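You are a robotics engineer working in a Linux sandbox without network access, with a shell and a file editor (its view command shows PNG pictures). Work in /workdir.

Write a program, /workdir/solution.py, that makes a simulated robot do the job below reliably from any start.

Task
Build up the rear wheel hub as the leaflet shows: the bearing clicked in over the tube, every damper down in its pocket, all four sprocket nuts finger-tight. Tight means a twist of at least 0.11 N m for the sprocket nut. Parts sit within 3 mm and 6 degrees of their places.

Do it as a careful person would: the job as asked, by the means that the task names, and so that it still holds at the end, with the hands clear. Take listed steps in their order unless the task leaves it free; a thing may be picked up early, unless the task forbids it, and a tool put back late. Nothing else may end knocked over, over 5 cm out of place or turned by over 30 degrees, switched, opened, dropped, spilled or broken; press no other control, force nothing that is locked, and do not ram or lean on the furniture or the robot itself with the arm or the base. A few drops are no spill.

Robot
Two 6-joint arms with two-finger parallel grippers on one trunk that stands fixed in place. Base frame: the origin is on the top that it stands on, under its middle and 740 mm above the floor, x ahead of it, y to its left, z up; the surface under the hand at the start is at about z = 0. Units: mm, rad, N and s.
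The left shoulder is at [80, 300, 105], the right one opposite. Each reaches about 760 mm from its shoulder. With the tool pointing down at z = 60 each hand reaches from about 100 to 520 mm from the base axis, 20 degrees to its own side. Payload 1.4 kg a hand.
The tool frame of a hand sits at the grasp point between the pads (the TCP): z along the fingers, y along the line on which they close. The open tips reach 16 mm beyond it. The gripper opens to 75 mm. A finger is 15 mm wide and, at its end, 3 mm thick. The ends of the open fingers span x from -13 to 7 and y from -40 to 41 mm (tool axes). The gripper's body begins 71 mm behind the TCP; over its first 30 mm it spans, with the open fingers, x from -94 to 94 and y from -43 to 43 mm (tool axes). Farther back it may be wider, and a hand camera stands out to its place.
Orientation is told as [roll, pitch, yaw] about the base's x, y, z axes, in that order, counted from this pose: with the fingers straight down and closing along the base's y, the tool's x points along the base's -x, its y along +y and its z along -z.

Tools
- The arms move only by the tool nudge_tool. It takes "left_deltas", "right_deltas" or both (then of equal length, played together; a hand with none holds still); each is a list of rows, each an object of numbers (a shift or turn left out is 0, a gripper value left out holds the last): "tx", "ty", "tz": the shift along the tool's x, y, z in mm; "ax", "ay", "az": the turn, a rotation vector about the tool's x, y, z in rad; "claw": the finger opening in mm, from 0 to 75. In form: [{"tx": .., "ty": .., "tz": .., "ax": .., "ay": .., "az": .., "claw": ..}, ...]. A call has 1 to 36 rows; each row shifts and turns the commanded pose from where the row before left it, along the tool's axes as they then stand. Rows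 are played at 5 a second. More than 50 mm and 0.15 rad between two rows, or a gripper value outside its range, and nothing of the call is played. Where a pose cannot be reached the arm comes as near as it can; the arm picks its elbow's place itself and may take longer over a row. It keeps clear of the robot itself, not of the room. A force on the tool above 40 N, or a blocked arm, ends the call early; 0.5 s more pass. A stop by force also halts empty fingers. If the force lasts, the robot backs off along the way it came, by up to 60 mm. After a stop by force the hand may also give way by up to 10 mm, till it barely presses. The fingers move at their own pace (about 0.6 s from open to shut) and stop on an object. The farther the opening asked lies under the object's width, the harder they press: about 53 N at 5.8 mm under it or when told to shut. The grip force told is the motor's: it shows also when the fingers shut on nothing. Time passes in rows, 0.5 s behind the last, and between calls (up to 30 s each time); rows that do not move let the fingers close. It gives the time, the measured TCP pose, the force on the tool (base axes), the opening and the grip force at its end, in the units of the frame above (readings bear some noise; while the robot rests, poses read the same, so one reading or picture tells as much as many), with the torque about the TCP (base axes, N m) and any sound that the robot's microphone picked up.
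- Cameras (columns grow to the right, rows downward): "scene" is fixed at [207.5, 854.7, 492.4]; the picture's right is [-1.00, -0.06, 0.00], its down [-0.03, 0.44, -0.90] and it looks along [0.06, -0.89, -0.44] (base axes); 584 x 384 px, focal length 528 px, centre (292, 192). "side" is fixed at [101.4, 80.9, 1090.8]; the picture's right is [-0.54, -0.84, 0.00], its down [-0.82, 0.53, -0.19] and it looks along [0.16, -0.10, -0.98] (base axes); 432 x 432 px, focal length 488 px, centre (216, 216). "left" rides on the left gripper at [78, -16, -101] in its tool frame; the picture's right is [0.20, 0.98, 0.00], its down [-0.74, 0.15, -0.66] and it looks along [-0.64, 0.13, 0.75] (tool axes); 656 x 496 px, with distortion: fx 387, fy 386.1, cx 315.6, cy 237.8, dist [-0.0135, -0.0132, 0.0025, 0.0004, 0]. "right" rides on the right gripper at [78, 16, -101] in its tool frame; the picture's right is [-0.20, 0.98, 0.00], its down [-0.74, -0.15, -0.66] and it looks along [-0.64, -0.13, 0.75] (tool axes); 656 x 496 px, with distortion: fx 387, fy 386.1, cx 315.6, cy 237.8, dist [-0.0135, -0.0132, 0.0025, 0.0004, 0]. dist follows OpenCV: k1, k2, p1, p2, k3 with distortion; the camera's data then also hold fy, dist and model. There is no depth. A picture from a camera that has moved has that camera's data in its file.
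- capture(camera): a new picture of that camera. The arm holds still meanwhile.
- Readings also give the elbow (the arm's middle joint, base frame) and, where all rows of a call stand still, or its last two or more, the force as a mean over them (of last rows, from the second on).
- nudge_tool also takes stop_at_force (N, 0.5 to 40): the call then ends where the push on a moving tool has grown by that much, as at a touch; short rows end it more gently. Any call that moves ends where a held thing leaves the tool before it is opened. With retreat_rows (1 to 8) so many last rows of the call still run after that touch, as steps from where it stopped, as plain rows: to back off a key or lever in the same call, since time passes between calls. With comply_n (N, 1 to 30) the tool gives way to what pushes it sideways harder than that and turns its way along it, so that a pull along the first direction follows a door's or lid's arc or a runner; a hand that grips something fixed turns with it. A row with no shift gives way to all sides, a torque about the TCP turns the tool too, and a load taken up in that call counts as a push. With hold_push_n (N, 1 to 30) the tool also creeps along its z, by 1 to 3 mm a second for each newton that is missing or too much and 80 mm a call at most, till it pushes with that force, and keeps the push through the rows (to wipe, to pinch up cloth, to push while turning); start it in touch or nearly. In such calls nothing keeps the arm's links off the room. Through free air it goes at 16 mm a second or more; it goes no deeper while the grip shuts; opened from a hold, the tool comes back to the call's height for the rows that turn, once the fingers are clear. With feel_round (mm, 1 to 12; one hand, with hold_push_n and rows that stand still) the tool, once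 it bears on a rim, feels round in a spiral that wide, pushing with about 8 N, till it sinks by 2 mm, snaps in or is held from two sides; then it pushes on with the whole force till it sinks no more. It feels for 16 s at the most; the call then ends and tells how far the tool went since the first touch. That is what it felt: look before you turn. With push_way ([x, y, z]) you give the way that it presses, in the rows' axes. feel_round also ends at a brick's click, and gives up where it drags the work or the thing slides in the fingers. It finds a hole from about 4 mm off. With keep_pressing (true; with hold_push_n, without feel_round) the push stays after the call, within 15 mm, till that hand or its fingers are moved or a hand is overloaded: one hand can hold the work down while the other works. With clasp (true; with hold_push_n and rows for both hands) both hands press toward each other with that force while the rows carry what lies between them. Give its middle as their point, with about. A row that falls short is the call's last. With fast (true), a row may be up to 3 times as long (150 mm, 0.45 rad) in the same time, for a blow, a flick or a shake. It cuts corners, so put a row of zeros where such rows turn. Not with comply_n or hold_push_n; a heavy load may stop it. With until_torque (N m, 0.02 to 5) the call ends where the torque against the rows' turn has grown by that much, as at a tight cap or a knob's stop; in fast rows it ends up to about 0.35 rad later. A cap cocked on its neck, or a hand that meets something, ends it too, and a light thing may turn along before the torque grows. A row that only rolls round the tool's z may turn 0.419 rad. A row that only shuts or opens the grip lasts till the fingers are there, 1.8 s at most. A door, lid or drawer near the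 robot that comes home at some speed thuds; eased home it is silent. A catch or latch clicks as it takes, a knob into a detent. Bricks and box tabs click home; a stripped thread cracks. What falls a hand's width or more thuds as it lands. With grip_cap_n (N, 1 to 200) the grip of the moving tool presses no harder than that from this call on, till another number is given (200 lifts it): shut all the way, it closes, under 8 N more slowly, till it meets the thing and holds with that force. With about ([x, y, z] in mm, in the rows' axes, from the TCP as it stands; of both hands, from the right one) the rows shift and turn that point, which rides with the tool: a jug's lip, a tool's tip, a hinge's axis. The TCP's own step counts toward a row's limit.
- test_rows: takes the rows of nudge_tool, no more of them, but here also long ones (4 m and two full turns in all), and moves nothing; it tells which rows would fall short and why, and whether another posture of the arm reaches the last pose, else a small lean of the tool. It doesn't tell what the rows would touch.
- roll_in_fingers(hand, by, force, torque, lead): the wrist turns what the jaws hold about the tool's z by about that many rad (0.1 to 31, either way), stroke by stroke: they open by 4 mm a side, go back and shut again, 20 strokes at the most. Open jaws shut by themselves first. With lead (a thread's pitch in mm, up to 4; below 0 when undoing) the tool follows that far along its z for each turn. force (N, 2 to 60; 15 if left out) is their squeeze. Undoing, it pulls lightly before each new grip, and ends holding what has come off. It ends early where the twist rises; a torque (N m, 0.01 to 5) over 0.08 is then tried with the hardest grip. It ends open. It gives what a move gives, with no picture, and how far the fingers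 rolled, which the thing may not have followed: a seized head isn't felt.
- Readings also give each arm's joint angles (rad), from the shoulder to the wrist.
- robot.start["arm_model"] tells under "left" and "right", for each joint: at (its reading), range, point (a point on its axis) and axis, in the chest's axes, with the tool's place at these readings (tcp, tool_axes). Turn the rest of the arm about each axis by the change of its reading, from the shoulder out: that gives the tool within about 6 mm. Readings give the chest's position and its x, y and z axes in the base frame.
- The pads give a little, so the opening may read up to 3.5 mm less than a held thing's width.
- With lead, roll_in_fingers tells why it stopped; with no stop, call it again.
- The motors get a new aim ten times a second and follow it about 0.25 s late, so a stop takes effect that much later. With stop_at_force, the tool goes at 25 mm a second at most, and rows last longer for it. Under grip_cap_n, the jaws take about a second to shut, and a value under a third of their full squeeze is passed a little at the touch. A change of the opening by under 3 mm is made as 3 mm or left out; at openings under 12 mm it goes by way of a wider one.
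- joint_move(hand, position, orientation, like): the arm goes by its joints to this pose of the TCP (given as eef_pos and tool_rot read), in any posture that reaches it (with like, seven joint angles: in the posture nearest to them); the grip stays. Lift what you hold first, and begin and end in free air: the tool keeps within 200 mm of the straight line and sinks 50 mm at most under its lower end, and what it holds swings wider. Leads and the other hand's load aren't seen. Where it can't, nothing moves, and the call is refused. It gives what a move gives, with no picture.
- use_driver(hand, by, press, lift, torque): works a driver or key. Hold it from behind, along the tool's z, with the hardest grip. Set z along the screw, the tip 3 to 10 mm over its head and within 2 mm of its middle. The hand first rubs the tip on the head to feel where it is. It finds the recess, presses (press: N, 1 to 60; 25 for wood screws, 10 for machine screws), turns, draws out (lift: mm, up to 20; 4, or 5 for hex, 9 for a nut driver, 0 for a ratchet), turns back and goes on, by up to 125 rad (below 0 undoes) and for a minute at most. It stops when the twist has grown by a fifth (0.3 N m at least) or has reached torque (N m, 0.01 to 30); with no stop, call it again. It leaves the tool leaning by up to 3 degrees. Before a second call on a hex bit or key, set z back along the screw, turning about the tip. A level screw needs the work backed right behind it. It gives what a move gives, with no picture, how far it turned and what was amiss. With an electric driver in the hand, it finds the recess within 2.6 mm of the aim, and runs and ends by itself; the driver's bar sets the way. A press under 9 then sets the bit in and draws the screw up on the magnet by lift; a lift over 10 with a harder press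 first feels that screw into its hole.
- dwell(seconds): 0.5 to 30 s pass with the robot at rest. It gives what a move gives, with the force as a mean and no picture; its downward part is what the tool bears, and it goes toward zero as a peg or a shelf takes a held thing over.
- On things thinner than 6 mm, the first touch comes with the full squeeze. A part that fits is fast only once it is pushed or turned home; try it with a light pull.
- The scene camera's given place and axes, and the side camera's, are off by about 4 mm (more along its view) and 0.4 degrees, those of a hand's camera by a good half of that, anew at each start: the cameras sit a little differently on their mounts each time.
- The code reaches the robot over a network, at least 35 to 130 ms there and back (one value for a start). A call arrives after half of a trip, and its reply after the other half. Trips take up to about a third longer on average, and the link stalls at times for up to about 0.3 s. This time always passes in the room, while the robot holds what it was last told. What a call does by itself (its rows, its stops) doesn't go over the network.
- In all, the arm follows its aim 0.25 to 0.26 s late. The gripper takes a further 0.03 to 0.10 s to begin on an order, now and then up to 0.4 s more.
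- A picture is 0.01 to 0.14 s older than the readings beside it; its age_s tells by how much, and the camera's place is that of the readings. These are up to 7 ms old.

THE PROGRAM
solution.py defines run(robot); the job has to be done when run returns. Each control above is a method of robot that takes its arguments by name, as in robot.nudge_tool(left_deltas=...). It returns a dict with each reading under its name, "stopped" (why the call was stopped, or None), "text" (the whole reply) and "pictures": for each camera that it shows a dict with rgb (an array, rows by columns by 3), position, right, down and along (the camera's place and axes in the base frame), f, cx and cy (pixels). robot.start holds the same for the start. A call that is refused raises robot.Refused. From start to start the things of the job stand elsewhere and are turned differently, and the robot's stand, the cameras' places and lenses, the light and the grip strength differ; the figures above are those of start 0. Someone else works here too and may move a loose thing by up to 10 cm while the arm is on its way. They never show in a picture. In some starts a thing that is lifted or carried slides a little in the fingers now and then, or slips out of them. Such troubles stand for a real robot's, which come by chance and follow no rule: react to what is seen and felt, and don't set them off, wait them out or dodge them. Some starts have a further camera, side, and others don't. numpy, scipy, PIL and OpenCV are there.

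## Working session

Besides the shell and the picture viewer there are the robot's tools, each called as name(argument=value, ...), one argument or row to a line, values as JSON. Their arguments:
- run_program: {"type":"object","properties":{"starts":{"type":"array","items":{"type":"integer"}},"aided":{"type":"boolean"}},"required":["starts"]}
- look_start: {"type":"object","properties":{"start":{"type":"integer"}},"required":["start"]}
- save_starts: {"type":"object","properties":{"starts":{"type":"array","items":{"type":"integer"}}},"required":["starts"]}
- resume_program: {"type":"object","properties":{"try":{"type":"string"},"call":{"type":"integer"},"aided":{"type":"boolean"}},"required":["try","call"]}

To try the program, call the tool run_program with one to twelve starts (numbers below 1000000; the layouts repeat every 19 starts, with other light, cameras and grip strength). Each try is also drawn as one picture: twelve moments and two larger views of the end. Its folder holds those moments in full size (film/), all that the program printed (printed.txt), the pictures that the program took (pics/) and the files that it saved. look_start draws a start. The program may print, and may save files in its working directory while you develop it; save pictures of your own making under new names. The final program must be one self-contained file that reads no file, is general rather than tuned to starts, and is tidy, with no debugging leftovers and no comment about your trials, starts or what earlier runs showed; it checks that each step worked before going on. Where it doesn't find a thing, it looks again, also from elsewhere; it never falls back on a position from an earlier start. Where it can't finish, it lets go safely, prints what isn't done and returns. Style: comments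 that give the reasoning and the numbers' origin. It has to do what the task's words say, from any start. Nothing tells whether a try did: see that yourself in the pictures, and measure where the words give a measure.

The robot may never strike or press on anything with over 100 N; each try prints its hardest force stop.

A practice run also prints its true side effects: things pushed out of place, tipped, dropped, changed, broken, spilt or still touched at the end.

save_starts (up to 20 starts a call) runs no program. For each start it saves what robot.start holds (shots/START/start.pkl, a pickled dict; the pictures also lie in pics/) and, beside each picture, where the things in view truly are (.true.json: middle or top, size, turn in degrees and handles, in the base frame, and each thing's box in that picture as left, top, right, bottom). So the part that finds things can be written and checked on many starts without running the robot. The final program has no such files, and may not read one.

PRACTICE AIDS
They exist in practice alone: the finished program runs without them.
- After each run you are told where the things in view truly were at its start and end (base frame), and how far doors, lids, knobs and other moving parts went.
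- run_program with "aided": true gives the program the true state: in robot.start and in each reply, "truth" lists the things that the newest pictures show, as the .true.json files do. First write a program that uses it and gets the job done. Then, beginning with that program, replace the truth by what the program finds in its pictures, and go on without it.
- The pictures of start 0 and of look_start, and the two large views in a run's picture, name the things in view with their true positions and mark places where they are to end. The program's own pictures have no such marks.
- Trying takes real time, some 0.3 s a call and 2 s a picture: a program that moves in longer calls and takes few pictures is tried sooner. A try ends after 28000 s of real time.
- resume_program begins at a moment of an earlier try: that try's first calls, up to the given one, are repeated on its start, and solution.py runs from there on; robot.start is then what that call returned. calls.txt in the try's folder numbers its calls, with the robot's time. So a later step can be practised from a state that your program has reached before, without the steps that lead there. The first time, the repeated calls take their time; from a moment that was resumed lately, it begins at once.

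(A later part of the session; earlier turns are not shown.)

View /workdir/v/a.png

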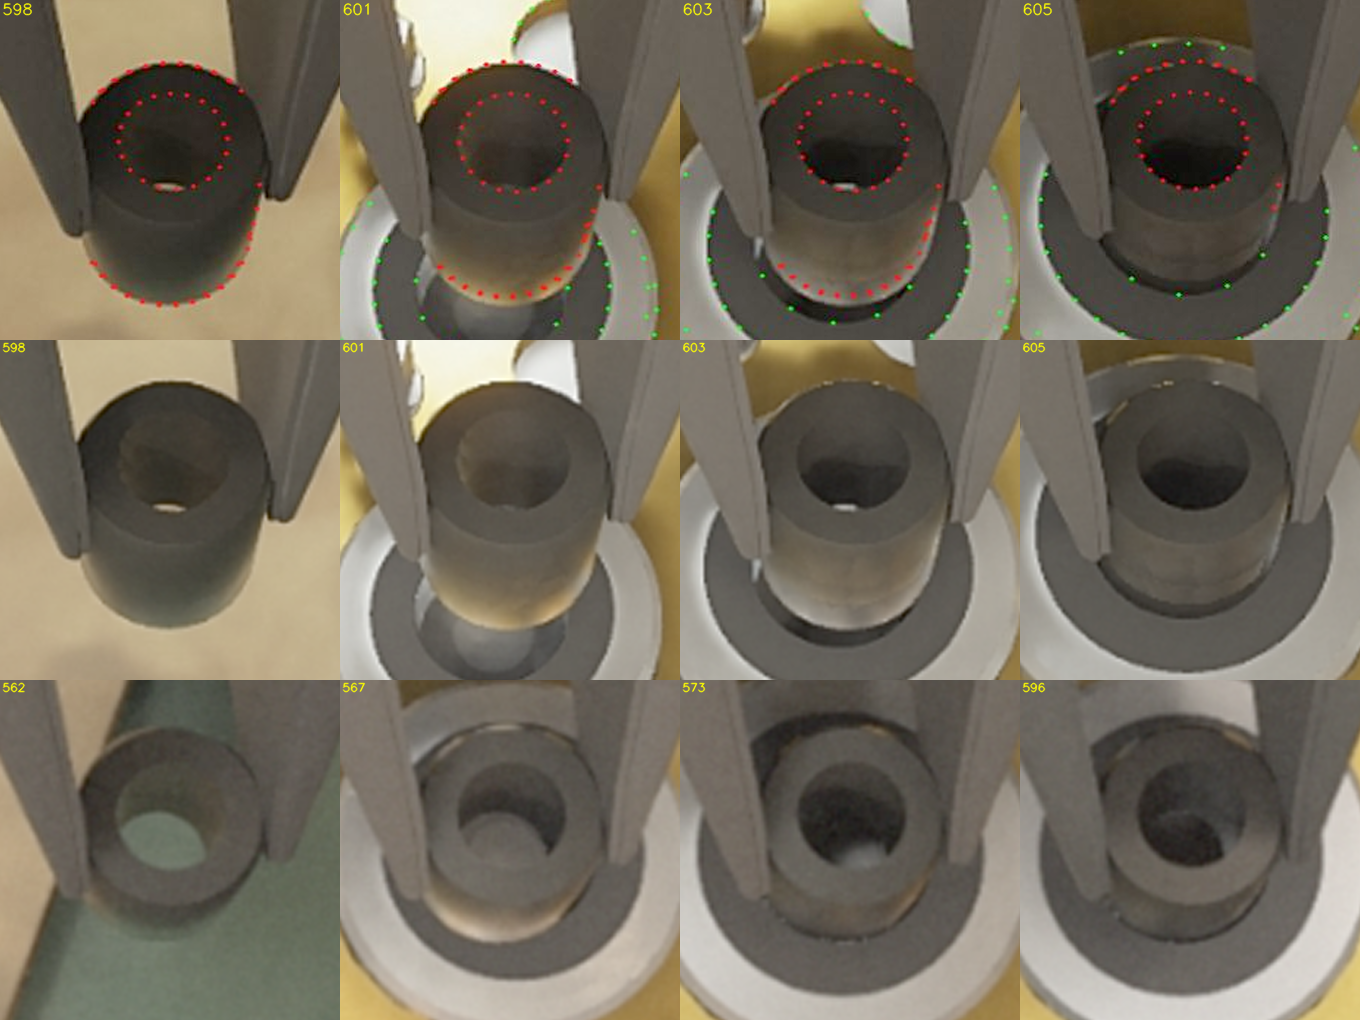

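```bash
cd /workdir && ls && wc -l src/*.py && cat src/80_job.py
```

```text
ba1.py
ba2.py
ba3.py
base0.py
base1.py
build.py
cl.py
collect.py
cr.py
dev
ds.py
e1.py
e2.py
ed.py
ef.py
em.py
em2.py
exp_cal.py
fg.py
fg2.py
fg3.py
last.sh
lg.sh
lib.py
lint.py
mont.py
ov.py
pics
runs
sh1.py
sh2.py
shots
solution.py
src
src_035
src_036
src_038
src_039
src_042
src_044
src_old
start0
sv.py
t1.py
t10.py
t11.py
t12.py
t13.py
t14.py
t15.py
t16.py
t17.py
t18.py
t19.py
t2.py
t20.py
t21.py
t22.py
t23.py
t24.py
t25.py
t26.py
t27.py
t28.py
t29.py
t3.py
t30.py
t31.py
t32.py
t33.py
t34.py
t35.py
t36.py
t37.py
t38.py
t4.py
t40.py
t41.py
t42.py
t43.py
t44.py
t45.py
t46.py
t47.py
t48.py
t49.py
t5.py
t50.py
t51.py
t52.py
t53.py
t54.py
t55.py
t56.py
t57.py
t58.py
t6.py
t7.py
t8.py
t9.py
tr.py
v
   151 src/10_frames.py
   372 src/20_vision.py
   201 src/30_things.py
   286 src/40_arm.py
   178 src/50_landmarks.py
   301 src/55_parts.py
    99 src/60_room.py
   282 src/65_plans.py
   305 src/70_hands.py
   489 src/80_job.py
  2664 total
# ---------------------------------------------------------------- the job

ORDER = [TUBE, BEARING] + 4 * [DAMPER] + [CARRIER, SPROCKET] + 4 * [NUT] + [COLLAR]  # as the leaflet numbers them
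PITCH = 1.25  # of the M8 studs
NUT_CLEAR, NUT_LIGHT = 23.0, 10.5  # openings: 4 mm off its corners, and some 20 N on its flats


class Job(Eyes):
    def __init__(self, robot):
        super().__init__(robot)
        self.planner, self.to_do, self.plan = Planner(self.room, self.arms), list(ORDER), None

    def build(self):
        self.survey(ORDER)
        note("save", self, "survey")
        self.go_on()

    def go_on(self):
        while self.to_do:
            self.mount(self.to_do[0])
            self.to_do.pop(0)
            note("save", self, "left%d" % len(self.to_do))

    def mount(self, kind):
        """Gets one part from the table into its place. After a trouble it goes on from wherever the part then is."""
        self.plan, troubled, failures = None, False, 0
        self.planner.failures, self.planner.daring = Counter(), 0.0
        for arm in self.arms:
            arm.barred = []
        for _ in range(16):
            try:
                if troubled:
                    self.recover()
                troubled = False
                if not (self.plan and (self.plan.arm.held or self.plan.part in self.room.assembly)):
                    self.plan, failures = self.choose(kind), 0
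                    self.take(self.plan)
                if self.plan.arm.held:
                    self.plan = self.onward(self.plan, failures > 2)
                    if not self.plan.seats:
                        self.put_down(self.plan)
                        continue
                    (self.start_nut if kind is NUT else self.insert)(self.plan)
                (self.screw if kind is NUT else self.secure)(self.plan)
                return
            except Trouble as trouble:
                note("TROUBLE", trouble)
                troubled, failures = True, failures + 1
                if self.plan:
                    self.planner.failures[self.plan.arm, self.plan.grip] += 1
        raise Stuck("the %s won't get into its place" % kind.name)

    def recover(self):
        """Gets the hands clear, finds out whether they still hold anything, and seeks what was lost."""
        for arm in self.arms:
            if np.abs(arm.goal - own(arm, PARK)).max() < 0.05 and not arm.held:
                continue
            if arm.held in self.room.assembly:
                # A nut that has been turned on its stud would take the carrier along.
                self.let_go(arm, NUT_CLEAR)
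            elif arm.held:
                arm.set_claw(0)
                if arm.opening < 0.55 * self.plan.grip.width:
                    arm.held.pose = arm.tool @ arm.hold
                    self.lost.append(arm.held)
                    self.room.things.remove(arm.held)
                    arm.held = None
            elif arm.reply[arm.name + "_gripper_force"] > 5:
                arm.set_claw(arm.opening + 10)
            arm.back_off(shift(z=25) @ arm.wanted if arm.held else arm.wanted @ shift(z=-25))
        while self.lost:
            self.seek([self.lost[-1].kind], self.lost[-1].middle)
            self.lost.pop()

    def give_up(self):
        """Puts down what a hand holds."""
        try:
            self.lost.clear()
            self.recover()
            if self.plan and self.plan.arm.held:
                self.put_down(self.onward(self.plan, True))
        except Trouble as trouble:
            print("could not put the part down:", trouble)

    def finish(self):
        for arm in self.arms:
            try:
                self.park(arm)
            except Trouble as trouble:
                print("could not park:", trouble)

    # ---- choosing

    def choose(self, kind):
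        room = self.room
        if not room.loose(kind):
            self.seek([kind])
        if not room.loose(kind):
            # It may have been taken for a part of another kind.
            room.things, self.ghosts = room.besides(*room.loose(*RESTS)), []
            self.seek([one for one in self.to_do if one in RESTS or one is kind])
        if not room.loose(kind):
            raise Stuck("no %s is to be found" % kind.name)
        plan = cheapest(filter(None, (self.planner.direct(part) for part in room.loose(kind))))
        # Beyond this cost a plan is at a joint's limit or within 2 mm of something.
        if not plan or plan.cost > 11:
            plan = cheapest(filter(None, [plan] + [self.planner.relayed(part) for part in room.loose(kind)]))
        if not plan:
            part = room.loose(kind)[0]
            if self.planner.daring > 2:
                self.ghosts.append(part)
                self.lose(part, "can't be reached")
            # The arm is soft, and a finger that grazes something by 2 mm slides past it.
            self.planner.daring += 0.7
            self.see_part(part, self.look_out(part.middle[None], np.ones(1), room.besides(part)))
            raise Trouble("the %s lies awkwardly" % kind.name)
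        note("PLAN", kind.name, plan.part.middle.round(), int(tilt_of(plan.part.pose) / DEG), plan.arm.name, "lean", round(plan.grip.lean / DEG), "cost", float(plan.cost), plan.seats, apply(plan.end, kind.middle).round())
        return plan

    def onward(self, plan, anew):
        """The plan for the part as the fingers really hold it. anew: it is to be put down and taken again."""
        arm, part, grip = plan.arm, plan.part, plan.grip
        held = plan.ending(0.0, plan.origin, False)  # back where it came from, unless there is a better place
        held.grip = grip.as_held(arm.hold)
        cost, mouth = self.planner.seating(arm, held.grip, part) if plan.seats and not anew else (np.inf, None)
        if np.isfinite(cost):
            plan = held.ending(cost, mouth, True)
        else:
            self.planner.failures[arm, grip] += plan.seats
            plan = self.planner.putting(part, [held]) or held
        plan.grip = grip
        note("  onward", plan.seats, float(cost), apply(plan.end, part.kind.middle).round(), int(tilt_of(plan.end) / DEG))
        return plan

    # ---- taking and putting down

    def take(self, plan):
        arm, grip, part = plan.arm, plan.grip, plan.part
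        part.pose = part.pose @ plan.symmetry
        for _ in range(3):
            tool = part.pose @ grip.tool
            hover = arm.joints_for(tool @ shift(z=-HOVER))
            self.travel(arm, hover, OPEN if self.room.clearance(arm, hover, OPEN) > 5 else grip.opening)
            self.see_part(part, arm.look())
            # Each look moves the part by up to a millimetre, which mustn't undo a tight plan.
            if not np.isfinite(self.planner.taking(arm, grip, part.pose[None], part, 1.2)[0]):
                raise Trouble("the %s lies otherwise than it seemed" % part.kind.name)
            change = difference(part.pose @ grip.tool, tool)
            if np.linalg.norm(change[:3]) < 15 * DEG and np.linalg.norm(change[3:]) < 10:
                break
        tool = part.pose @ grip.tool
        path = arm.line(tool @ shift(z=-HOVER / 2))
        arm.play(np.vstack([path, path[-1], path[-1]]), {0: grip.opening})
        arm.settle()
        arm.glide(tool, 5.0)
        arm.settle()
        hold, plan.origin = inverse(arm.tool) @ part.pose, part.pose
        arm.set_claw(0)
        note("  took", part.kind.name, arm.opening, difference(arm.tool, tool) * [57, 57, 57, 1, 1, 1])
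        if arm.opening < 3:
            self.ghosts.append(part)
            self.lose(part, "wasn't between the fingers")
        # The pads give by up to 3.5 mm; a nut held by its flange is 4 mm wider.
        if not -5 < arm.opening - grip.width < 4:
            raise Trouble("the fingers didn't close on the %s as they should" % part.kind.name)
        # Closing centres the part between the fingers.
        arm.held, arm.hold = part, shift(y=place(inverse(grip.tool))[1] - place(hold)[1]) @ hold
        for each in self.arms:
            each.heard_click = False
        arm.back_off(shift(z=10) @ tool @ shift(z=12 - HOVER))
        self.see_held(plan, arm.look(), 1.0)

    def let_go(self, arm, opening):
        arm.held.pose, arm.held = arm.tool @ arm.hold, None
        arm.set_claw(opening)

    def put_down(self, plan):
        arm, part = plan.arm, plan.part
        tool = plan.end @ inverse(arm.hold)
        self.travel(arm, arm.joints_for(shift(z=25) @ tool))
        arm.glide(shift(z=9) @ tool, 8.0)
        arm.take_up_lag()
        # Heights are known to about 2 mm here, and the arm is soft.
        arm.glide(shift(z=-2.5) @ tool, 4.0)
        self.let_go(arm, plan.grip.opening)
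        level = apply(plan.end, part.kind.points)[:, 2].min()
        attitude = turn(Z, yaw_of(plan.end)) if tilt_of(plan.end) < 50 * DEG else turn(rotvec(plan.end))
        part.pose = set_on(part.kind, attitude, *apply(plan.end, part.kind.middle)[:2], level)
        part.flat, part.level = True, part.pose[2, 3]
        arm.back_off(tool @ shift(z=-HOVER))

    # ---- getting a part into its seat

    def tool_over(self, plan, height):
        """The tool's pose that holds the part so high over its mouth."""
        return self.room.base.pose @ shift(z=height) @ plan.end @ inverse(plan.arm.hold)

    def approach(self, plan):
        """Brings the held part to 3 mm over its mouth, by pictures that show both."""
        arm = plan.arm
        self.travel(arm, lifted(arm.joints_for(self.tool_over(plan, OVER_MOUTH)), 0.05))
        for heights in ([OVER_MOUTH, 3.0], None):
            view = arm.look()
            self.see_held(plan, view)
            self.see_base(view)
            arm.take_up_lag()
            if heights:
                arm.play(np.vstack([arm.line(self.tool_over(plan, heights[0])), arm.joints_for(self.tool_over(plan, heights[1]))]))
        note("  trim", arm.trim[3:])

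    def peck(self, arm, last, aim, depth):
        """Lifts the part off the last aim, if any, and lowers it to depth below a new one."""
        rise = [] if last is None else [arm.line(shift(z=7) @ last, 5.0), arm.joints_for(shift(z=7) @ aim)]
        arm.play(np.vstack(rise + [arm.joints_for(shift(z=np.r_[3, 3, np.linspace(0.5, -depth, 4)]) @ aim)]))

    def offset(self, plan, view):
        """The step from the mouth to the held part's foot, while that may be touching."""
        foot = shift(*plan.part.kind.middle[:2])
        base = self.fit_base(view, FLEX * plan.arm.lag)
        return difference(view.tool @ plan.arm.hold @ foot, base @ plan.end @ foot)

    def standing(self, plan, least):
        """That step, from a new picture. least: how deep a part must seem to be to count as having entered."""
        arm, kind, view = plan.arm, plan.part.kind, plan.arm.look()
        self.see_held(plan, view)
        step = self.offset(plan, view)
        if arm.lag > 2 and kind in (TUBE, BEARING, COLLAR, NUT) and -step[5] < min(least, 8):
            # The picture tells a small part's distance to 2 mm only. But one that is held up stands on the mouth or its chamfer.
            note("   by ray", step[5])
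            step[3:] += arm.raise_hold(np.clip(step[5], 0 if kind is NUT else -0.7, 0) - step[5])
        note("   stands", step * [57, 57, 57, 1, 1, 1], "lag", float(arm.lag), arm.reply[arm.name + "_contact_force"])
        if tilt_of(inverse(self.room.base.pose @ plan.end) @ arm.wanted @ arm.hold) > 4.5 * DEG:
            raise Trouble("the %s has tipped in the fingers" % kind.name)
        return step

    def turn_held(self, arm, angles, sink=0.0):
        """Turns the held part about its upright middle line, as far as the joints allow."""
        axis = apply(arm.wanted @ arm.hold, arm.held.kind.middle)
        path = arm.joints_for(shift(z=-sink) @ about(axis, turn(Z, angles)) @ arm.wanted)
        able = arm.spare(path) > 0.02
        arm.play(path[able] if able.any() else arm.goal[None])

    def corrected(self, plan, aim, step):
        """The next aim. A fifth of the miss is left, since part of it is chance, and so is a slant of 1.5 degrees."""
        kind, held, mouth = plan.part.kind, aim @ plan.arm.hold, self.room.base.pose @ plan.end
        foot, slant = apply(held, kind.middle * [1, 1, 0]), np.cross(held[:3, 2], mouth[:3, 2])
        turning = unit(slant) * max(np.linalg.norm(slant) - 1.5 * DEG, 0) - 0.7 * step[2] * Z * (kind in (DAMPER, CARRIER, SPROCKET))
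        return shift(*-0.8 * step[3:5], mouth[2, 3] - foot[2]) @ about(foot, turn(turning)) @ aim

    def insert(self, plan):
        """Each move ends up to a millimetre off, more than most seats allow. So it pecks, looks and corrects."""
        arm, seat = plan.arm, plan.seat
        twist = seat.twist * np.array([1, 2, 3, 2, 1, 0, -1, -2, -3, -2, -1, 0]) / 3
        self.approach(plan)
        last, aim = None, self.tool_over(plan, 0)
        for _ in range(8):
            for stage, (depth, least) in enumerate(seat.stages):
                if stage:
                    arm.glide(shift(z=-depth) @ aim, 3.0)
                else:
                    self.peck(arm, last, aim, depth)
                step = self.standing(plan, least)
                entered = -step[5] > least
                if not entered and np.linalg.norm(step[3:5]) < 2.2:
                    # Turned to and fro on a rim, a part rolls toward the hole's middle.
                    self.turn_held(arm, twist)
                    entered = -self.standing(plan, least)[5] > least
                if not entered:
                    break
            else:
                self.room.assembly.append(plan.part)
                self.let_go(arm, plan.grip.width + 7)
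                self.withdraw(arm, seat.entry + OVER_MOUTH)
                return
            last, aim = aim, self.corrected(plan, aim, step)
        raise Trouble("the %s doesn't go in" % plan.part.kind.name)

    def withdraw(self, arm, height):
        arm.back_off(shift(z=height) @ arm.wanted)
        arm.play(arm.filled([lifted(arm.goal, 0.08)] * 3), {0: OPEN})

    # ---- getting it home

    def secure(self, plan):
        """Makes sure that the part has gone home."""
        plan.part.pose = self.room.base.pose @ shift(z=-plan.seat.depth) @ plan.end
        # Black parts, and the tube deep in its bore, show too badly in their seats.
        (self.secure_by_feel if plan.part.kind in (TUBE, DAMPER, COLLAR) else self.secure_by_sight)(plan)
        self.take_as_home(plan)

    def secure_by_feel(self, plan):
        high = plan.seat.depth - plan.seat.enough
        for beyond in (8, 12, 15):
            high = self.press(plan, high, beyond)
            if high < -5:
                self.room.assembly.remove(plan.part)
                self.lose(plan.part, "isn't in its seat")
            if high < 1.8:
                return
        raise Stuck("the %s is stuck short of its place" % plan.part.kind.name)

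    def secure_by_sight(self, plan):
        part, felt = plan.part, None
        for presses in range(3):
            high, tilt = self.see_seated(plan)
            if part.kind is BEARING:
                # Before its click it stands 2.2 mm high, so without the sound the picture must be clear about it.
                clicked = any(arm.heard_click for arm in self.arms)
                home = clicked and (high or 0) < 2.5 or presses > 0 and high is not None and high < 0.6
            else:
                home = high is not None and high < 1.8 and tilt < 3.5 * DEG or felt is not None and abs(felt) < 1.8
            if home:
                return
            if presses == 2 or high is not None and tilt > 7 * DEG:
                break
            felt = self.press(plan, plan.seat.depth - plan.seat.enough if high is None else high, 21 if part.kind is BEARING else 8)
        self.room.assembly.remove(part)
        part.flat = False
        raise Trouble("the %s is stuck short of its place" % part.kind.name)

    def take_as_home(self, plan):
        room, part, below = self.room, plan.part, self.room.base
        part.pose = below.pose @ shift(z=-plan.seat.depth) @ plan.end
        if part.kind is CARRIER:
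            room.base, part.level = part, below.level + place(plan.end)[2] - plan.seat.depth
        elif part.kind is SPROCKET:
            room.things.remove(part)
            room.assembly.remove(part)
            below.kind = WHEEL

    def press(self, plan, high, beyond):
        """Pushes on a part's top with the fingertips. Returns how far above home they find it.

        high: how far above home it may stand. beyond: by how many mm the command may pass the tips; each adds 1.7 N.
        """
        way = self.planner.pressing(plan)
        if not way:
            raise Trouble("the %s can't be pressed" % plan.part.kind.name)
        arm, tool, over = way.arm, way.end @ way.grip.tool, max(high, 0) + 6
        self.planner.failures[arm, way.grip] += 1
        self.travel(arm, lifted(arm.joints_for(shift(z=over) @ self.room.base.pose @ tool), 0.04), way.grip.opening)
        arm.glide(shift(z=over) @ self.room.base.pose @ tool, 6.0)
        self.see_base(arm.look())
        arm.take_up_lag()
        aim = self.room.base.pose @ tool
        arm.play(arm.joints_for(shift(z=[over, over]) @ aim))
        depth = min(beyond, 12) - max(high, 0)
        while True:
            arm.glide(shift(z=-depth) @ aim, 3.0)
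            note("  press", float(depth), float(arm.lag), arm.reply[arm.name + "_contact_force"], arm.heard_click)
            if arm.heard_click or depth > beyond - 1 or arm.lag > beyond:
                break
            depth = min(depth + (3 if arm.lag > 4 else 8), beyond)
        view = arm.look()
        # The tips touch some 0.8 mm before their outline does.
        high = place(view.tool)[2] - place(self.fit_base(view, FLEX * arm.lag) @ tool)[2] - 0.8
        note("  felt", float(high), way.arm.name, round(way.grip.lean / DEG))
        self.withdraw(arm, depth + over)
        return high

    # ---- the nuts

    def start_nut(self, plan):
        """Stands the nut on its stud, where it drops by 4 mm if it is well centred, and starts its thread."""
        arm, seat = plan.arm, plan.seat
        self.approach(plan)
        last, aim = None, self.tool_over(plan, 0)
        for _ in range(14):
            self.peck(arm, last, aim, seat.entry)
            step = self.standing(plan, seat.enough)
            if -step[5] > seat.enough or np.linalg.norm(step[3:5]) < 1.5:
                if self.thread_takes(plan):
                    return self.let_go(arm, NUT_CLEAR)
                # So it stood on top of the stud, however deep it seemed.
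                step[3:] += arm.raise_hold(-step[5])
            last, aim = aim, self.corrected(plan, aim, step)
        raise Trouble("the nut doesn't take the thread")

    def thread_takes(self, plan):
        """Turns the nut under a push of some 8 N, and tells whether it then stays on its stud under a pull of 12 N."""
        arm = plan.arm
        self.room.assembly.append(plan.part)
        self.turn_held(arm, -np.arange(1, 16) * 7 * DEG, np.clip(5 - arm.lag, 0, 3))
        view = arm.look()
        before = inverse(view.tool) @ self.fit_base(view, FLEX * arm.lag)
        arm.glide(shift(z=arm.lag + 7.5) @ arm.wanted, 4.0)
        view = arm.look().behind([plan.part])
        # The carrier only lies in the hub, so a nut in its thread may lift it at that side.
        guesses = [view.tool @ before, slid(WHEEL.shape, self.room.base.pose, view, 24, 2.0)[1]]
        after = inverse(view.tool) @ likeliest(WHEEL.shape, guesses, view, [0.02, 0.02, 0.03, 3, 3, 3]).pose
        parted = np.linalg.norm(place(after @ plan.end) - place(before @ plan.end))
        note("   pulled", float(parted), "lag", float(arm.lag))
        # The thread's play and the pads give under 1 mm. A free hand moves by 3 mm or more, the rest is lost in the arm.
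        if parted < 1.7:
            arm.glide(shift(z=-5.5) @ arm.wanted, 4.0)
            return True
        self.room.assembly.remove(plan.part)
        return False

    def back_to_nut(self, plan, depth):
        """Sets the open fingers around a nut that was left on its stud. Returns how far down that it is."""
        arm = plan.arm
        self.travel(arm, lifted(arm.joints_for(self.room.base.pose @ shift(z=16 - depth) @ plan.end @ plan.grip.tool), 0.03), NUT_CLEAR + 3)
        depth = self.nut_depth(plan, depth)
        if depth is None:
            self.room.assembly.remove(plan.part)
            self.lose(plan.part, "has come off its stud")
        onto = self.room.base.pose @ shift(z=-depth) @ plan.end @ plan.grip.tool
        arm.glide(shift(z=14) @ onto)
        arm.settle()
        arm.glide(onto, 4.0)
        return depth

    def screw(self, plan):
        """Runs the nut down in strokes, fast while it is well above the sprocket, and tightens it."""
        seat, nut = plan.seat, plan.part
        depth = np.clip(place(self.room.base.pose @ plan.end)[2] - place(nut.pose)[2], 2.5, seat.depth)
        if np.linalg.norm(place(nut.pose @ plan.grip.tool) - place(plan.arm.wanted)) > 14:
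            self.plan = plan = self.planner.regripping(plan) or plan
            depth = self.back_to_nut(plan, depth)
        arm, grip = plan.arm, plan.grip
        arm.trim, free, gain = np.zeros(6), 0.04, 0.0
        for _ in range(22):
            seen = self.nut_depth(plan, depth + gain)
            stalled = gain > 0 and seen is not None and seen - depth < 0.3 * gain
            depth = depth + gain if seen is None else seen
            nut.pose = self.room.base.pose @ shift(z=-depth) @ plan.end
            here = nut.pose @ turn(Z, yaw_of(inverse(nut.pose) @ arm.wanted @ inverse(grip.tool)))
            rooms = turning_room(arm, grip, here, (0, -1))
            back, fore = (np.cumprod(way[1:] > np.minimum(way[:-1], 0.035)).sum() * TURN_STEPS[1] for way in (np.roll(rooms[::-1], 1), rooms))
            if back + fore < 45 * DEG:
                raise Trouble("there is no room to turn the nut")
            # A light grip that meets the seat slips over the nut's corners; only a full one can tighten it.
            fast = depth < seat.depth - 0.7 and not stalled

            def turned(angles, lead, sink=0.0):
                return arm.joints_for(here @ shift(z=-sink - lead * (angles + back) / (2 * np.pi)) @ turn(Z, -angles) @ grip.tool)

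            backs = np.linspace(0, -back, int(back / 0.4) + 2)[1:]
            # Two rows pass before the fingers close, since the hand swings some millimetres wide and comes to rest late.
            arm.play(np.vstack([arm.goal, turned(np.r_[backs, [-back] * 3], 0)]), {0: NUT_CLEAR, len(backs) + 3: NUT_LIGHT * fast}, fast=True)
            if arm.opening < (NUT_LIGHT + 0.6 if fast else 7):
                raise Trouble("the fingers have missed the nut")
            fores = np.linspace(-back, fore, int((back + fore) / (0.4 if fast else 0.12)) + 2)[1:]
            options = {"fast": True, "until_torque": 0.3} if fast else {"until_torque": 0.15}
            gain = PITCH * (back + fore) / (2 * np.pi)
            # One that stays at the top of its stud hasn't found the thread, and gets a push.
            if arm.play(turned(np.r_[fores, fore], PITCH, 4.0 * (stalled and depth < 7)), **options):
                free = np.clip(arm.twist, 0.02, 0.07) if fast else free
                note("  stroke", round(back / DEG), round(fore / DEG), fast, arm.opening, arm.twist)
            elif self.tighten(plan, free):
                depth = self.nut_depth(plan, seat.depth - 1)
                arm.set_claw(NUT_CLEAR)
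                if depth is not None and depth < seat.depth - 1.5:
                    raise Trouble("the nut jams on its stud")
                nut.pose = self.room.base.pose @ shift(z=-seat.depth) @ plan.end
                return self.withdraw(arm, 16)
        raise Trouble("the nut doesn't come tight")

    def tighten(self, plan, free):
        """Goes on in small steps, and tells whether the nut is tight. free: the twist that is read while it spins.

        The task asks for 0.11 N m. The wheel starts to turn along on its mat at about 0.3 N m.
        """
        arm, start, opening = plan.arm, self.fit_base(plan.arm.look()), plan.arm.opening
        for _ in range(7):
            axis = place(arm.wanted @ inverse(plan.grip.tool))
            path = arm.joints_for(about(axis, turn(Z, [-0.06, -0.06])) @ arm.wanted)
            if arm.spare(path).min() < 0.0:
                return False
            arm.play(path)
            twist, along = arm.twist - free, -yaw_of(inverse(start) @ self.fit_base(arm.look()))
            note("  tighten", arm.twist, "free", free, "along", float(along / DEG), arm.opening)
            # A nut that forces the full grip apart, or drags the wheel round, won't take much more.
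            if twist > 0.22 or twist > 0.14 and (arm.opening > opening + 0.6 or along > 3 * DEG):
                return True
            if along > 6 * DEG:
                break
        return False


def run(robot):
    job = Job(robot)
    try:
        job.build()
    except (Stuck, Trouble) as trouble:
        job.give_up()
        print("stopped: %s. Not done: %s." % (trouble, ", ".join(kind.name for kind in job.to_do)))
    job.finish()
```

```bash
cd /workdir && cat src/10_frames.py src/40_arm.py
```

```text
import copy
from collections import Counter
from contextlib import suppress
from functools import lru_cache
from itertools import islice

import cv2
import numpy as np
from scipy.spatial import ConvexHull
from scipy.spatial.transform import Rotation

X, Y, Z = np.eye(3)
DEG = np.pi / 180


# ---------------------------------------------------------------- poses
# A pose is a 4 x 4 matrix in mm. All of these also take stacks of them.

def shift(x=0.0, y=0.0, z=0.0):
    x, y, z = np.broadcast_arrays(x, y, z)
    pose = np.zeros(x.shape + (4, 4)) + np.eye(4)
    pose[..., :3, 3] = np.stack([x, y, z], -1)
    return pose


def turn(axis, angle=1.0):
    """The turn by the rotation vector axis * angle."""
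    vector = np.asarray(axis, float) * np.asarray(angle, float)[..., None]
    pose = np.zeros(vector.shape[:-1] + (4, 4)) + np.eye(4)
    pose[..., :3, :3] = Rotation.from_rotvec(vector.reshape(-1, 3)).as_matrix().reshape(vector.shape + (3,))
    return pose


def inverse(pose):
    back = np.zeros_like(pose) + np.eye(4)
    back[..., :3, :3] = np.swapaxes(pose[..., :3, :3], -1, -2)
    back[..., :3, 3] = -np.einsum("...ij,...i->...j", pose[..., :3, :3], pose[..., :3, 3])
    return back


def apply(pose, points):
    points = np.asarray(points, float)
    if pose.ndim == 2:
        return points @ pose[:3, :3].T + pose[:3, 3]
    return points @ np.swapaxes(pose[..., :3, :3], -1, -2) + pose[..., None, :3, 3]


def place(pose):
    return pose[..., :3, 3]


def rotvec(pose):
    matrices = pose[..., :3, :3]
    return Rotation.from_matrix(matrices.reshape(-1, 3, 3)).as_rotvec().reshape(matrices.shape[:-1])


def rigid(pose):
    """The pose rid of rounding errors, which would grow threefold with each use of inverse in a loop."""
    return shift(*place(pose)) @ turn(rotvec(pose))


def moved(pose, step):
    """The pose turned about its own origin by step[:3] and shifted by step[3:], both in world axes."""
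    result = turn(step[:3]) @ pose
    result[:3, 3] = place(pose) + step[3:]
    return result


def about(point, turning):
    """A turn about the origin, made about a point instead."""
    return shift(*point) @ turning @ shift(*-point)


def difference(pose, other):
    """The step that moves other to pose."""
    return np.concatenate([rotvec(pose @ inverse(other)), place(pose) - place(other)], -1)


def unit(vectors):
    return vectors / (np.linalg.norm(vectors, axis=-1, keepdims=True) + 1e-12)


def tilt_of(pose):
    return np.arccos(np.clip(pose[..., 2, 2], -1, 1))


def yaw_of(pose):
    return np.arctan2(pose[..., 1, 0] - pose[..., 0, 1], pose[..., 0, 0] + pose[..., 1, 1])


def wrap(angle, period=2 * np.pi):
    return (angle + period / 2) % period - period / 2


# ---------------------------------------------------------------- kinematics
# Lengths and limits are those of robot.start["arm_model"]. Six angles serve both arms:
# base yaw, shoulder, elbow, wrist pitch, wrist sway (0 = straight) and roll.

UPPER_ARM, FOREARM, FOREARM_BEND, WRIST_LINK = 264.0, 252.24, 0.2402, 74.1
SHOULDER_OUT, WRIST_TO_TCP = 20.0, np.array([44.0, 0.0, 166.2])
LOWER = np.array([-2.58, -1.535, 0.42, -1.535, -1.535, -2.059])  # the elbow is kept from stretching out
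UPPER = np.array([2.58, 2.059, 3.054, 1.535, 1.535, 2.059])
TOOL_DOWN = np.diag([-1.0, 1.0, -1.0, 1.0])


def arm_base(side):
    return np.array([60.0, 300.0 * side, 105.0])


def arm_points(side, q):
    """The shoulder, the elbow, the wrist's pitch joint and the wrist's middle."""
    upper, fore, wrist = q[..., 1], q[..., 1] + q[..., 2] - FOREARM_BEND, q[..., 1:4].sum(-1)
    angles = np.stack([0 * upper + np.pi / 2, upper, fore, wrist], -1)
    lengths = np.array([SHOULDER_OUT, UPPER_ARM, FOREARM, WRIST_LINK])
    out, up = np.cumsum(lengths * np.sin(angles), -1), np.cumsum(lengths * np.cos(angles), -1)
    return arm_base(side) + np.stack([out * np.cos(q[..., :1]), out * np.sin(q[..., :1]), up], -1)


def forward(side, q):
    pose = turn(Z, q[..., 0]) @ turn(Y, q[..., 1:4].sum(-1) - np.pi) @ turn(X, q[..., 4]) @ turn(Z, q[..., 5])
    pose = pose @ TOOL_DOWN
    pose[..., :3, 3] = arm_points(side, q)[..., 3, :] + pose[..., :3, :3] @ WRIST_TO_TCP
    return pose


def backward(side, pose):
    """The joint angles for a tool pose. Out of reach the elbow comes out stretched, which LOWER rules out."""
    wrist = place(pose) - pose[..., :3, :3] @ WRIST_TO_TCP - arm_base(side)
    yaw = np.arctan2(wrist[..., 1], wrist[..., 0])
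    rest = turn(Z, -yaw) @ pose @ TOOL_DOWN
    sway = -np.arcsin(np.clip(rest[..., 1, 2], -1, 1))
    pitch = np.arctan2(rest[..., 0, 2], rest[..., 2, 2]) + np.pi
    roll = np.arctan2(rest[..., 1, 0], rest[..., 1, 1])
    out = np.hypot(wrist[..., 0], wrist[..., 1]) - SHOULDER_OUT - WRIST_LINK * np.sin(pitch)
    up = wrist[..., 2] - WRIST_LINK * np.cos(pitch)
    bend = np.arccos(np.clip((out ** 2 + up ** 2 - UPPER_ARM ** 2 - FOREARM ** 2) / (2 * UPPER_ARM * FOREARM), -1, 1))
    shoulder = np.arctan2(out, up) - np.arctan2(FOREARM * np.sin(bend), UPPER_ARM + FOREARM * np.cos(bend))
    elbow = bend + FOREARM_BEND
    return np.stack([yaw, shoulder, elbow, pitch - shoulder - elbow, sway, roll], -1)


def lifted(q, angle):
    """The arm swung up about its shoulder. That works where the wrist's limit keeps a level hand from rising."""
    return np.maximum(q - angle * np.eye(6)[1], [-9, -1.0, -9, -9, -9, -9])


def joint_room(q):
    """How far the nearest joint is from its limit, in rad; below zero the pose can't be reached."""
    return np.minimum(q - LOWER, UPPER - q).min(-1)


# ---------------------------------------------------------------- the arms
# The readings are some degrees and up to 20 mm off. An arm's errors are modelled as a shift and a turn of
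# its base, an offset in each joint, sag under the links' weight, and a shift and a turn of the camera.
# All poses outside this class are true ones, in a frame in which the table is level at z = 0.

ERROR_SPREAD = np.repeat([0.02, 15.0, 0.05, 0.02, 0.006, 2.5], [3, 3, 6, 3, 3, 3])
ROW_SHIFT, ROW_TURN = 40.0, 0.14  # nudge_tool allows 50 mm and 0.15 rad in a row


class Trouble(Exception):
    """Something didn't go as planned; the step goes on from a new look."""


def step_pose(step):
    return moved(np.eye(4), step)


def weight_moments(q):
    """What the shoulder, the elbow and the wrist bear, in kg m, from rough guesses of the links' masses."""
    wrist = 0.016 + 0.16 * np.sin(q[..., 1:4].sum(-1))
    elbow = wrist + 0.4 * np.sin(q[..., 1] + q[..., 2] - FOREARM_BEND)
    return np.stack([elbow + 0.74 * np.sin(q[..., 1]), elbow, wrist], -1)


class Arm:
    def __init__(self, robot, name):
        self.robot, self.name, self.side = robot, name, 1 if name == "left" else -1
        self.take(robot.start)
        self.aim, self.trim, self.goal = self.told, np.zeros(6), self.joints
        self.mount = inverse(self.told) @ camera_pose(robot.start["pictures"][name])
        self.fingers = inverse(self.mount)  # the tool's pose in the camera's frame
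        self.casts = [colour_cast(robot.start["pictures"][name])]
        self.errors = np.zeros(len(ERROR_SPREAD))
        self.bias = np.zeros(3)  # a further shift that holds only where the hand now is
        self.held, self.hold = None, None  # the thing in the fingers, and its pose in the tool's frame
        self.heard_click = False
        self.barred = []  # joint angles that the robot wouldn't go to

    def take(self, reply):
        self.reply = reply
        self.told = shift(*reply[self.name + "_eef_pos"])
        self.told[:3, :3] = Rotation.from_euler("xyz", reply[self.name + "_tool_rot"]).as_matrix() @ TOOL_DOWN[:3, :3]
        self.joints = backward(self.side, self.told)
        self.opening, self.twist = reply[self.name + "_gripper_width"], reply[self.name + "_ft_torque"][2]

    # ---- the model

    def footing(self, errors):
        return shift(*arm_base(self.side) + self.bias) @ step_pose(errors[:6]) @ shift(*-arm_base(self.side))

    @staticmethod
    def slack(q, errors):
        slack = np.zeros_like(q) + errors[6:12]
        slack[..., 1:4] += errors[12:15] * weight_moments(q)
        return slack

    def camera_at(self, q, errors=None):
        errors = self.errors if errors is None else errors
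        return self.footing(errors) @ forward(self.side, q + self.slack(q, errors)) @ step_pose(errors[15:]) @ self.mount

    def tool_at(self, q):
        return self.camera_at(q) @ self.fingers

    def links(self, q):
        return apply(self.footing(self.errors), arm_points(self.side, q + self.slack(q, self.errors)))

    def joints_for(self, tool):
        hand = step_pose(self.errors[15:]) @ self.mount @ self.fingers
        true = q = backward(self.side, inverse(self.footing(self.errors)) @ tool @ inverse(hand))
        for _ in range(3):
            q = true - self.slack(q, self.errors)
        # A stretched elbow stands for "out of reach", whatever its offset.
        q[..., 2] = np.where(true[..., 2] < LOWER[2] - 0.05, true[..., 2], q[..., 2])
        return q

    @property
    def tool(self):
        return self.tool_at(self.joints)

    @property
    def wanted(self):
        """The tool pose that the last move was meant to end in."""
        return self.tool_at(self.goal)

    @property
    def lag(self):
        """How far the tool stays above that pose, as it does when something holds it up."""
        return self.tool[2, 3] - self.wanted[2, 3]

    def raise_hold(self, rise):
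        """Takes the held part to be higher by rise, along the camera's line of sight. Returns that shift."""
        ray = place(self.hold) - place(inverse(self.fingers))
        step = ray * rise / (self.tool[2, :3] @ ray)
        self.hold = shift(*step) @ self.hold
        return self.tool[:3, :3] @ step

    def spare(self, q):
        """The joints' room. The robot heeds their readings, but it is their true angles that meet the stops."""
        return np.minimum(joint_room(q), joint_room(q + self.slack(q, self.errors)) + 0.01)

    def leeway(self, q):
        """That room, but none near angles that are barred."""
        return self.spare(q) * (np.abs(q[..., None, :] - np.reshape(self.barred, (-1, 6))).max(-1) > 0.2).all(-1)

    # ---- moving

    def rows_to(self, path):
        poses = np.array([self.aim] + [moved(pose, self.trim) for pose in forward(self.side, path)])
        steps = inverse(poses[:-1]) @ poses[1:]
        values = np.c_[place(steps), rotvec(steps)].tolist()
        return [dict(zip(("tx", "ty", "tz", "ax", "ay", "az"), row)) for row in values], poses[1:]

    def filled(self, corners, step=ROW_SHIFT):
        """Joint angles from the present goal through the corners, a row apart."""
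        path = [self.goal]
        for corner in corners:
            fine = np.linspace(path[-1], corner, 61)
            moves = difference(forward(self.side, fine[1:]), forward(self.side, fine[:-1]))
            size = np.maximum(np.linalg.norm(moves[:, :3], axis=1) / ROW_TURN, np.linalg.norm(moves[:, 3:], axis=1) / step)
            along = np.r_[0, np.cumsum(size + 1e-9)]
            marks = np.linspace(0, along[-1], int(along[-1]) + 2)[1:]
            path += list(np.stack([np.interp(marks, along, joint) for joint in fine.T], 1))
        return np.array(path[1:])

    def play(self, path, claws=None, **options):
        """Plays one row for each set of joint angles. claws maps row numbers to openings.

        Returns False if it ended early at the torque asked for.
        """
        rows, poses = self.rows_to(path)
        for number, claw in (claws or {}).items():
            rows[number]["claw"] = float(np.clip(claw, 0, OPEN))
        for first in range(0, len(rows), 36):
            try:
                self.take(self.robot.nudge_tool(**{self.name + "_deltas": rows[first:first + 36]}, **options))
            except self.robot.Refused as refusal:
                raise Trouble(str(refusal))
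            last = min(first + 36, len(rows)) - 1
            self.aim, self.goal = poses[last], path[last]
            self.heard_click |= "snap" in self.reply["text"]
            if self.reply["stopped"] or "out of reach" in self.reply["text"]:
                self.anchor()
                if "torque grew" in self.reply["text"]:
                    return False
                self.barred.append(self.joints)
                raise Trouble(self.reply["stopped"] or "the %s hand can't get there" % self.name)
        return True

    def anchor(self):
        """A stop sets the robot's command to where the tool is. After a row that fell short, a joint move on the spot does."""
        if not self.reply["stopped"]:
            position, orientation, like = (self.reply[self.name + key] for key in ("_eef_pos", "_tool_rot", "_joint angles"))
            with suppress(self.robot.Refused):
                self.take(self.robot.joint_move(hand=self.name, position=position, orientation=orientation, like=like))
        self.aim, self.trim, self.goal = self.told, np.zeros(6), self.joints

    def can_play(self, path):
        """Asks the robot, which knows its own body better than the room's model does."""
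        rows = self.rows_to(path[::-1][::len(path) // 37 + 1][::-1])[0]
        try:
            return "every row is in reach" in self.robot.test_rows(**{self.name + "_deltas": rows})["text"]
        except self.robot.Refused:
            return False

    def line(self, tool, step=15.0):
        """Joint angles along the straight way from the wanted pose to another."""
        start = self.wanted
        move = difference(tool, start)
        count = int(max(np.linalg.norm(move[:3]) / (0.9 * ROW_TURN), np.linalg.norm(move[3:]) / step)) + 1
        return self.joints_for(np.array([moved(start, move * (k + 1) / count) for k in range(count)]))

    def glide(self, tool, step=15.0, **options):
        self.play(self.line(tool, step), **options)

    def set_claw(self, opening, **options):
        self.play(np.array([self.goal] * 2), {0: opening}, **options)

    def back_off(self, tool):
        """Glides toward a pose as far as the joints allow, and gains what then lacks of its height by the shoulder."""
        path = self.line(tool, 7.0)
        path = np.vstack([self.goal, path[np.cumprod(self.spare(path) > min(0.02, self.spare(self.goal))).astype(bool)]])
        swings = lifted(path[-1], np.arange(1, 16)[:, None] * 0.018)
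        self.play(np.vstack([path, swings[self.tool_at(swings)[:, 2, 3] < tool[2, 3] + 3]])[int(len(path) > 1):])

    def find_command(self):
        """The robot's command is known only as a sum of steps. In free air the tool rests within 0.5 degrees and 4 mm of it."""
        off = difference(self.told, self.aim).reshape(2, 3)
        sizes = np.linalg.norm(off, axis=1) + 1e-9
        self.aim = moved(self.aim, (off * (1 - 0.7 * np.minimum([0.5 * DEG, 4.0] / sizes, 1))[:, None]).ravel())

    def take_up_lag(self):
        """Shifts the commands from now on by as much as the tool trails them in free air."""
        self.trim[3:] = place(self.aim) - place(self.told)

    def settle(self, within=0.8):
        """Trims the command until the tool is where it is wanted. The joints stick by up to a millimetre."""
        for _ in range(3):
            # Friction reads as up to 0.3 N m. More is a touch far behind the fingertips.
            if np.linalg.norm(self.reply[self.name + "_ft_torque"]) > 1.2:
                self.barred.append(self.goal)
                raise Trouble("the %s hand bears on something" % self.name)
            error = difference(forward(self.side, self.goal), self.told)
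            if np.linalg.norm(error[3:5]) < within and abs(error[5]) < 2 * within:
                return
            self.trim = self.trim + 0.7 * error
            self.play(self.goal[None])

    def look(self):
        picture = self.robot.capture(camera=self.name)["pictures"][self.name]
        self.told = camera_pose(picture) @ inverse(self.mount)
        self.joints = backward(self.side, self.told)
        self.casts.append(colour_cast(picture))
        return HandView(self, picture)


class HandView(View):
    def __init__(self, arm, picture):
        super().__init__(picture, None, np.median(arm.casts, axis=0))
        self.arm, self.joints, self.picture = arm, arm.joints, picture
        self.finger_solids = finger_solids(arm.opening)
        self.behind([])

    def behind(self, things):
        """Brings the camera's pose up to date, and counts the fingers and these things as in the way."""
        self.pose = self.arm.camera_at(self.joints)
        self.tool = self.pose @ self.arm.fingers
        self.hide_behind([(self.finger_solids, self.tool)] + [(thing.kind.screen, thing.pose) for thing in things])
        self.seams = np.vstack([np.zeros((0, 2, 3))] + [apply(thing.pose, thing.kind.seams) for thing in things])
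        return self

    def taken_from(self, joints):
        """The view as it would be from other joint angles, for telling what it would show."""
        other = copy.copy(self)
        other.joints = joints
        return other


class Calibration:
    """Both arms' errors, from sightings of things that stand level at a known height."""

    def __init__(self, arms):
        self.arms, self.sightings = arms, []

    def add(self, view, landmark, fit, blur=1.0):
        # What the model leaves unexplained: about 0.1 degrees and 0.4 mm at the tool, times blur.
        lever = np.eye(6)
        lever[3:, :3] = np.cross(np.eye(3), place(fit.pose) - place(view.tool)).T
        noise = lever @ np.diag(np.repeat([0.1 * DEG * blur, 0.4 * blur], 3) ** 2) @ lever.T
        weight = np.linalg.solve(np.eye(6) + fit.information @ noise, fit.information)
        root = np.linalg.cholesky((weight + weight.T) / 2 + 1e-8 * np.eye(6)).T
        self.sightings.append((view.arm, view.joints, landmark, inverse(view.pose) @ fit.pose, root))

    def solve(self):
        """Also shifts and turns the landmarks on their levels. Returns each sighting's misfit."""
        arms, joints, marks, seen, roots = zip(*self.sightings)
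        joints, seen, roots = np.array(joints), np.array(seen), np.array(roots)
        landmarks, count = list(dict.fromkeys(marks)), len(ERROR_SPREAD)
        which, starts = np.array([landmarks.index(mark) for mark in marks]), np.array([mark.pose for mark in landmarks])
        owned = [np.array([owner is arm for owner in arms]) for arm in self.arms]
        spread = np.r_[ERROR_SPREAD, ERROR_SPREAD, np.tile([50.0, 50.0, 0.5], len(landmarks))]

        def landmark_poses(values):
            x, y, yaw = values[2 * count:].reshape(-1, 3).T
            return shift(x, y) @ starts @ turn(Z, yaw)

        def misfits(values):
            cameras = np.zeros_like(seen)
            for k, (arm, own) in enumerate(zip(self.arms, owned)):
                if own.any():
                    cameras[own] = arm.camera_at(joints[own], values[k * count:(k + 1) * count])
            return np.einsum("nij,nj->ni", roots, difference(cameras @ seen, landmark_poses(values)[which]))

        values = np.r_[self.arms[0].errors, self.arms[1].errors, np.zeros(3 * len(landmarks))]
        for _ in range(6):
            errors = misfits(values)
            rates = np.stack([(misfits(values + 1e-3 * step) - errors) / 1e-3 for step in np.diag(spread)], -1)
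            # Cauchy weights, so that a false sighting or a thing that was moved does no harm.
            sizes = (errors ** 2).sum(1)
            weights = 1 / np.sqrt(1 + sizes / max(12.0, np.median(sizes)))
            rates, errors = (rates * weights[:, None, None]).reshape(-1, len(values)), (errors * weights[:, None]).ravel()
            values -= spread * np.linalg.solve(rates.T @ rates + np.eye(len(values)), rates.T @ errors + values / spread)
        for k, arm in enumerate(self.arms):
            arm.errors = values[k * count:(k + 1) * count]
        for landmark, pose in zip(landmarks, landmark_poses(values)):
            landmark.pose = pose
        return np.linalg.norm(misfits(values), axis=1)
```

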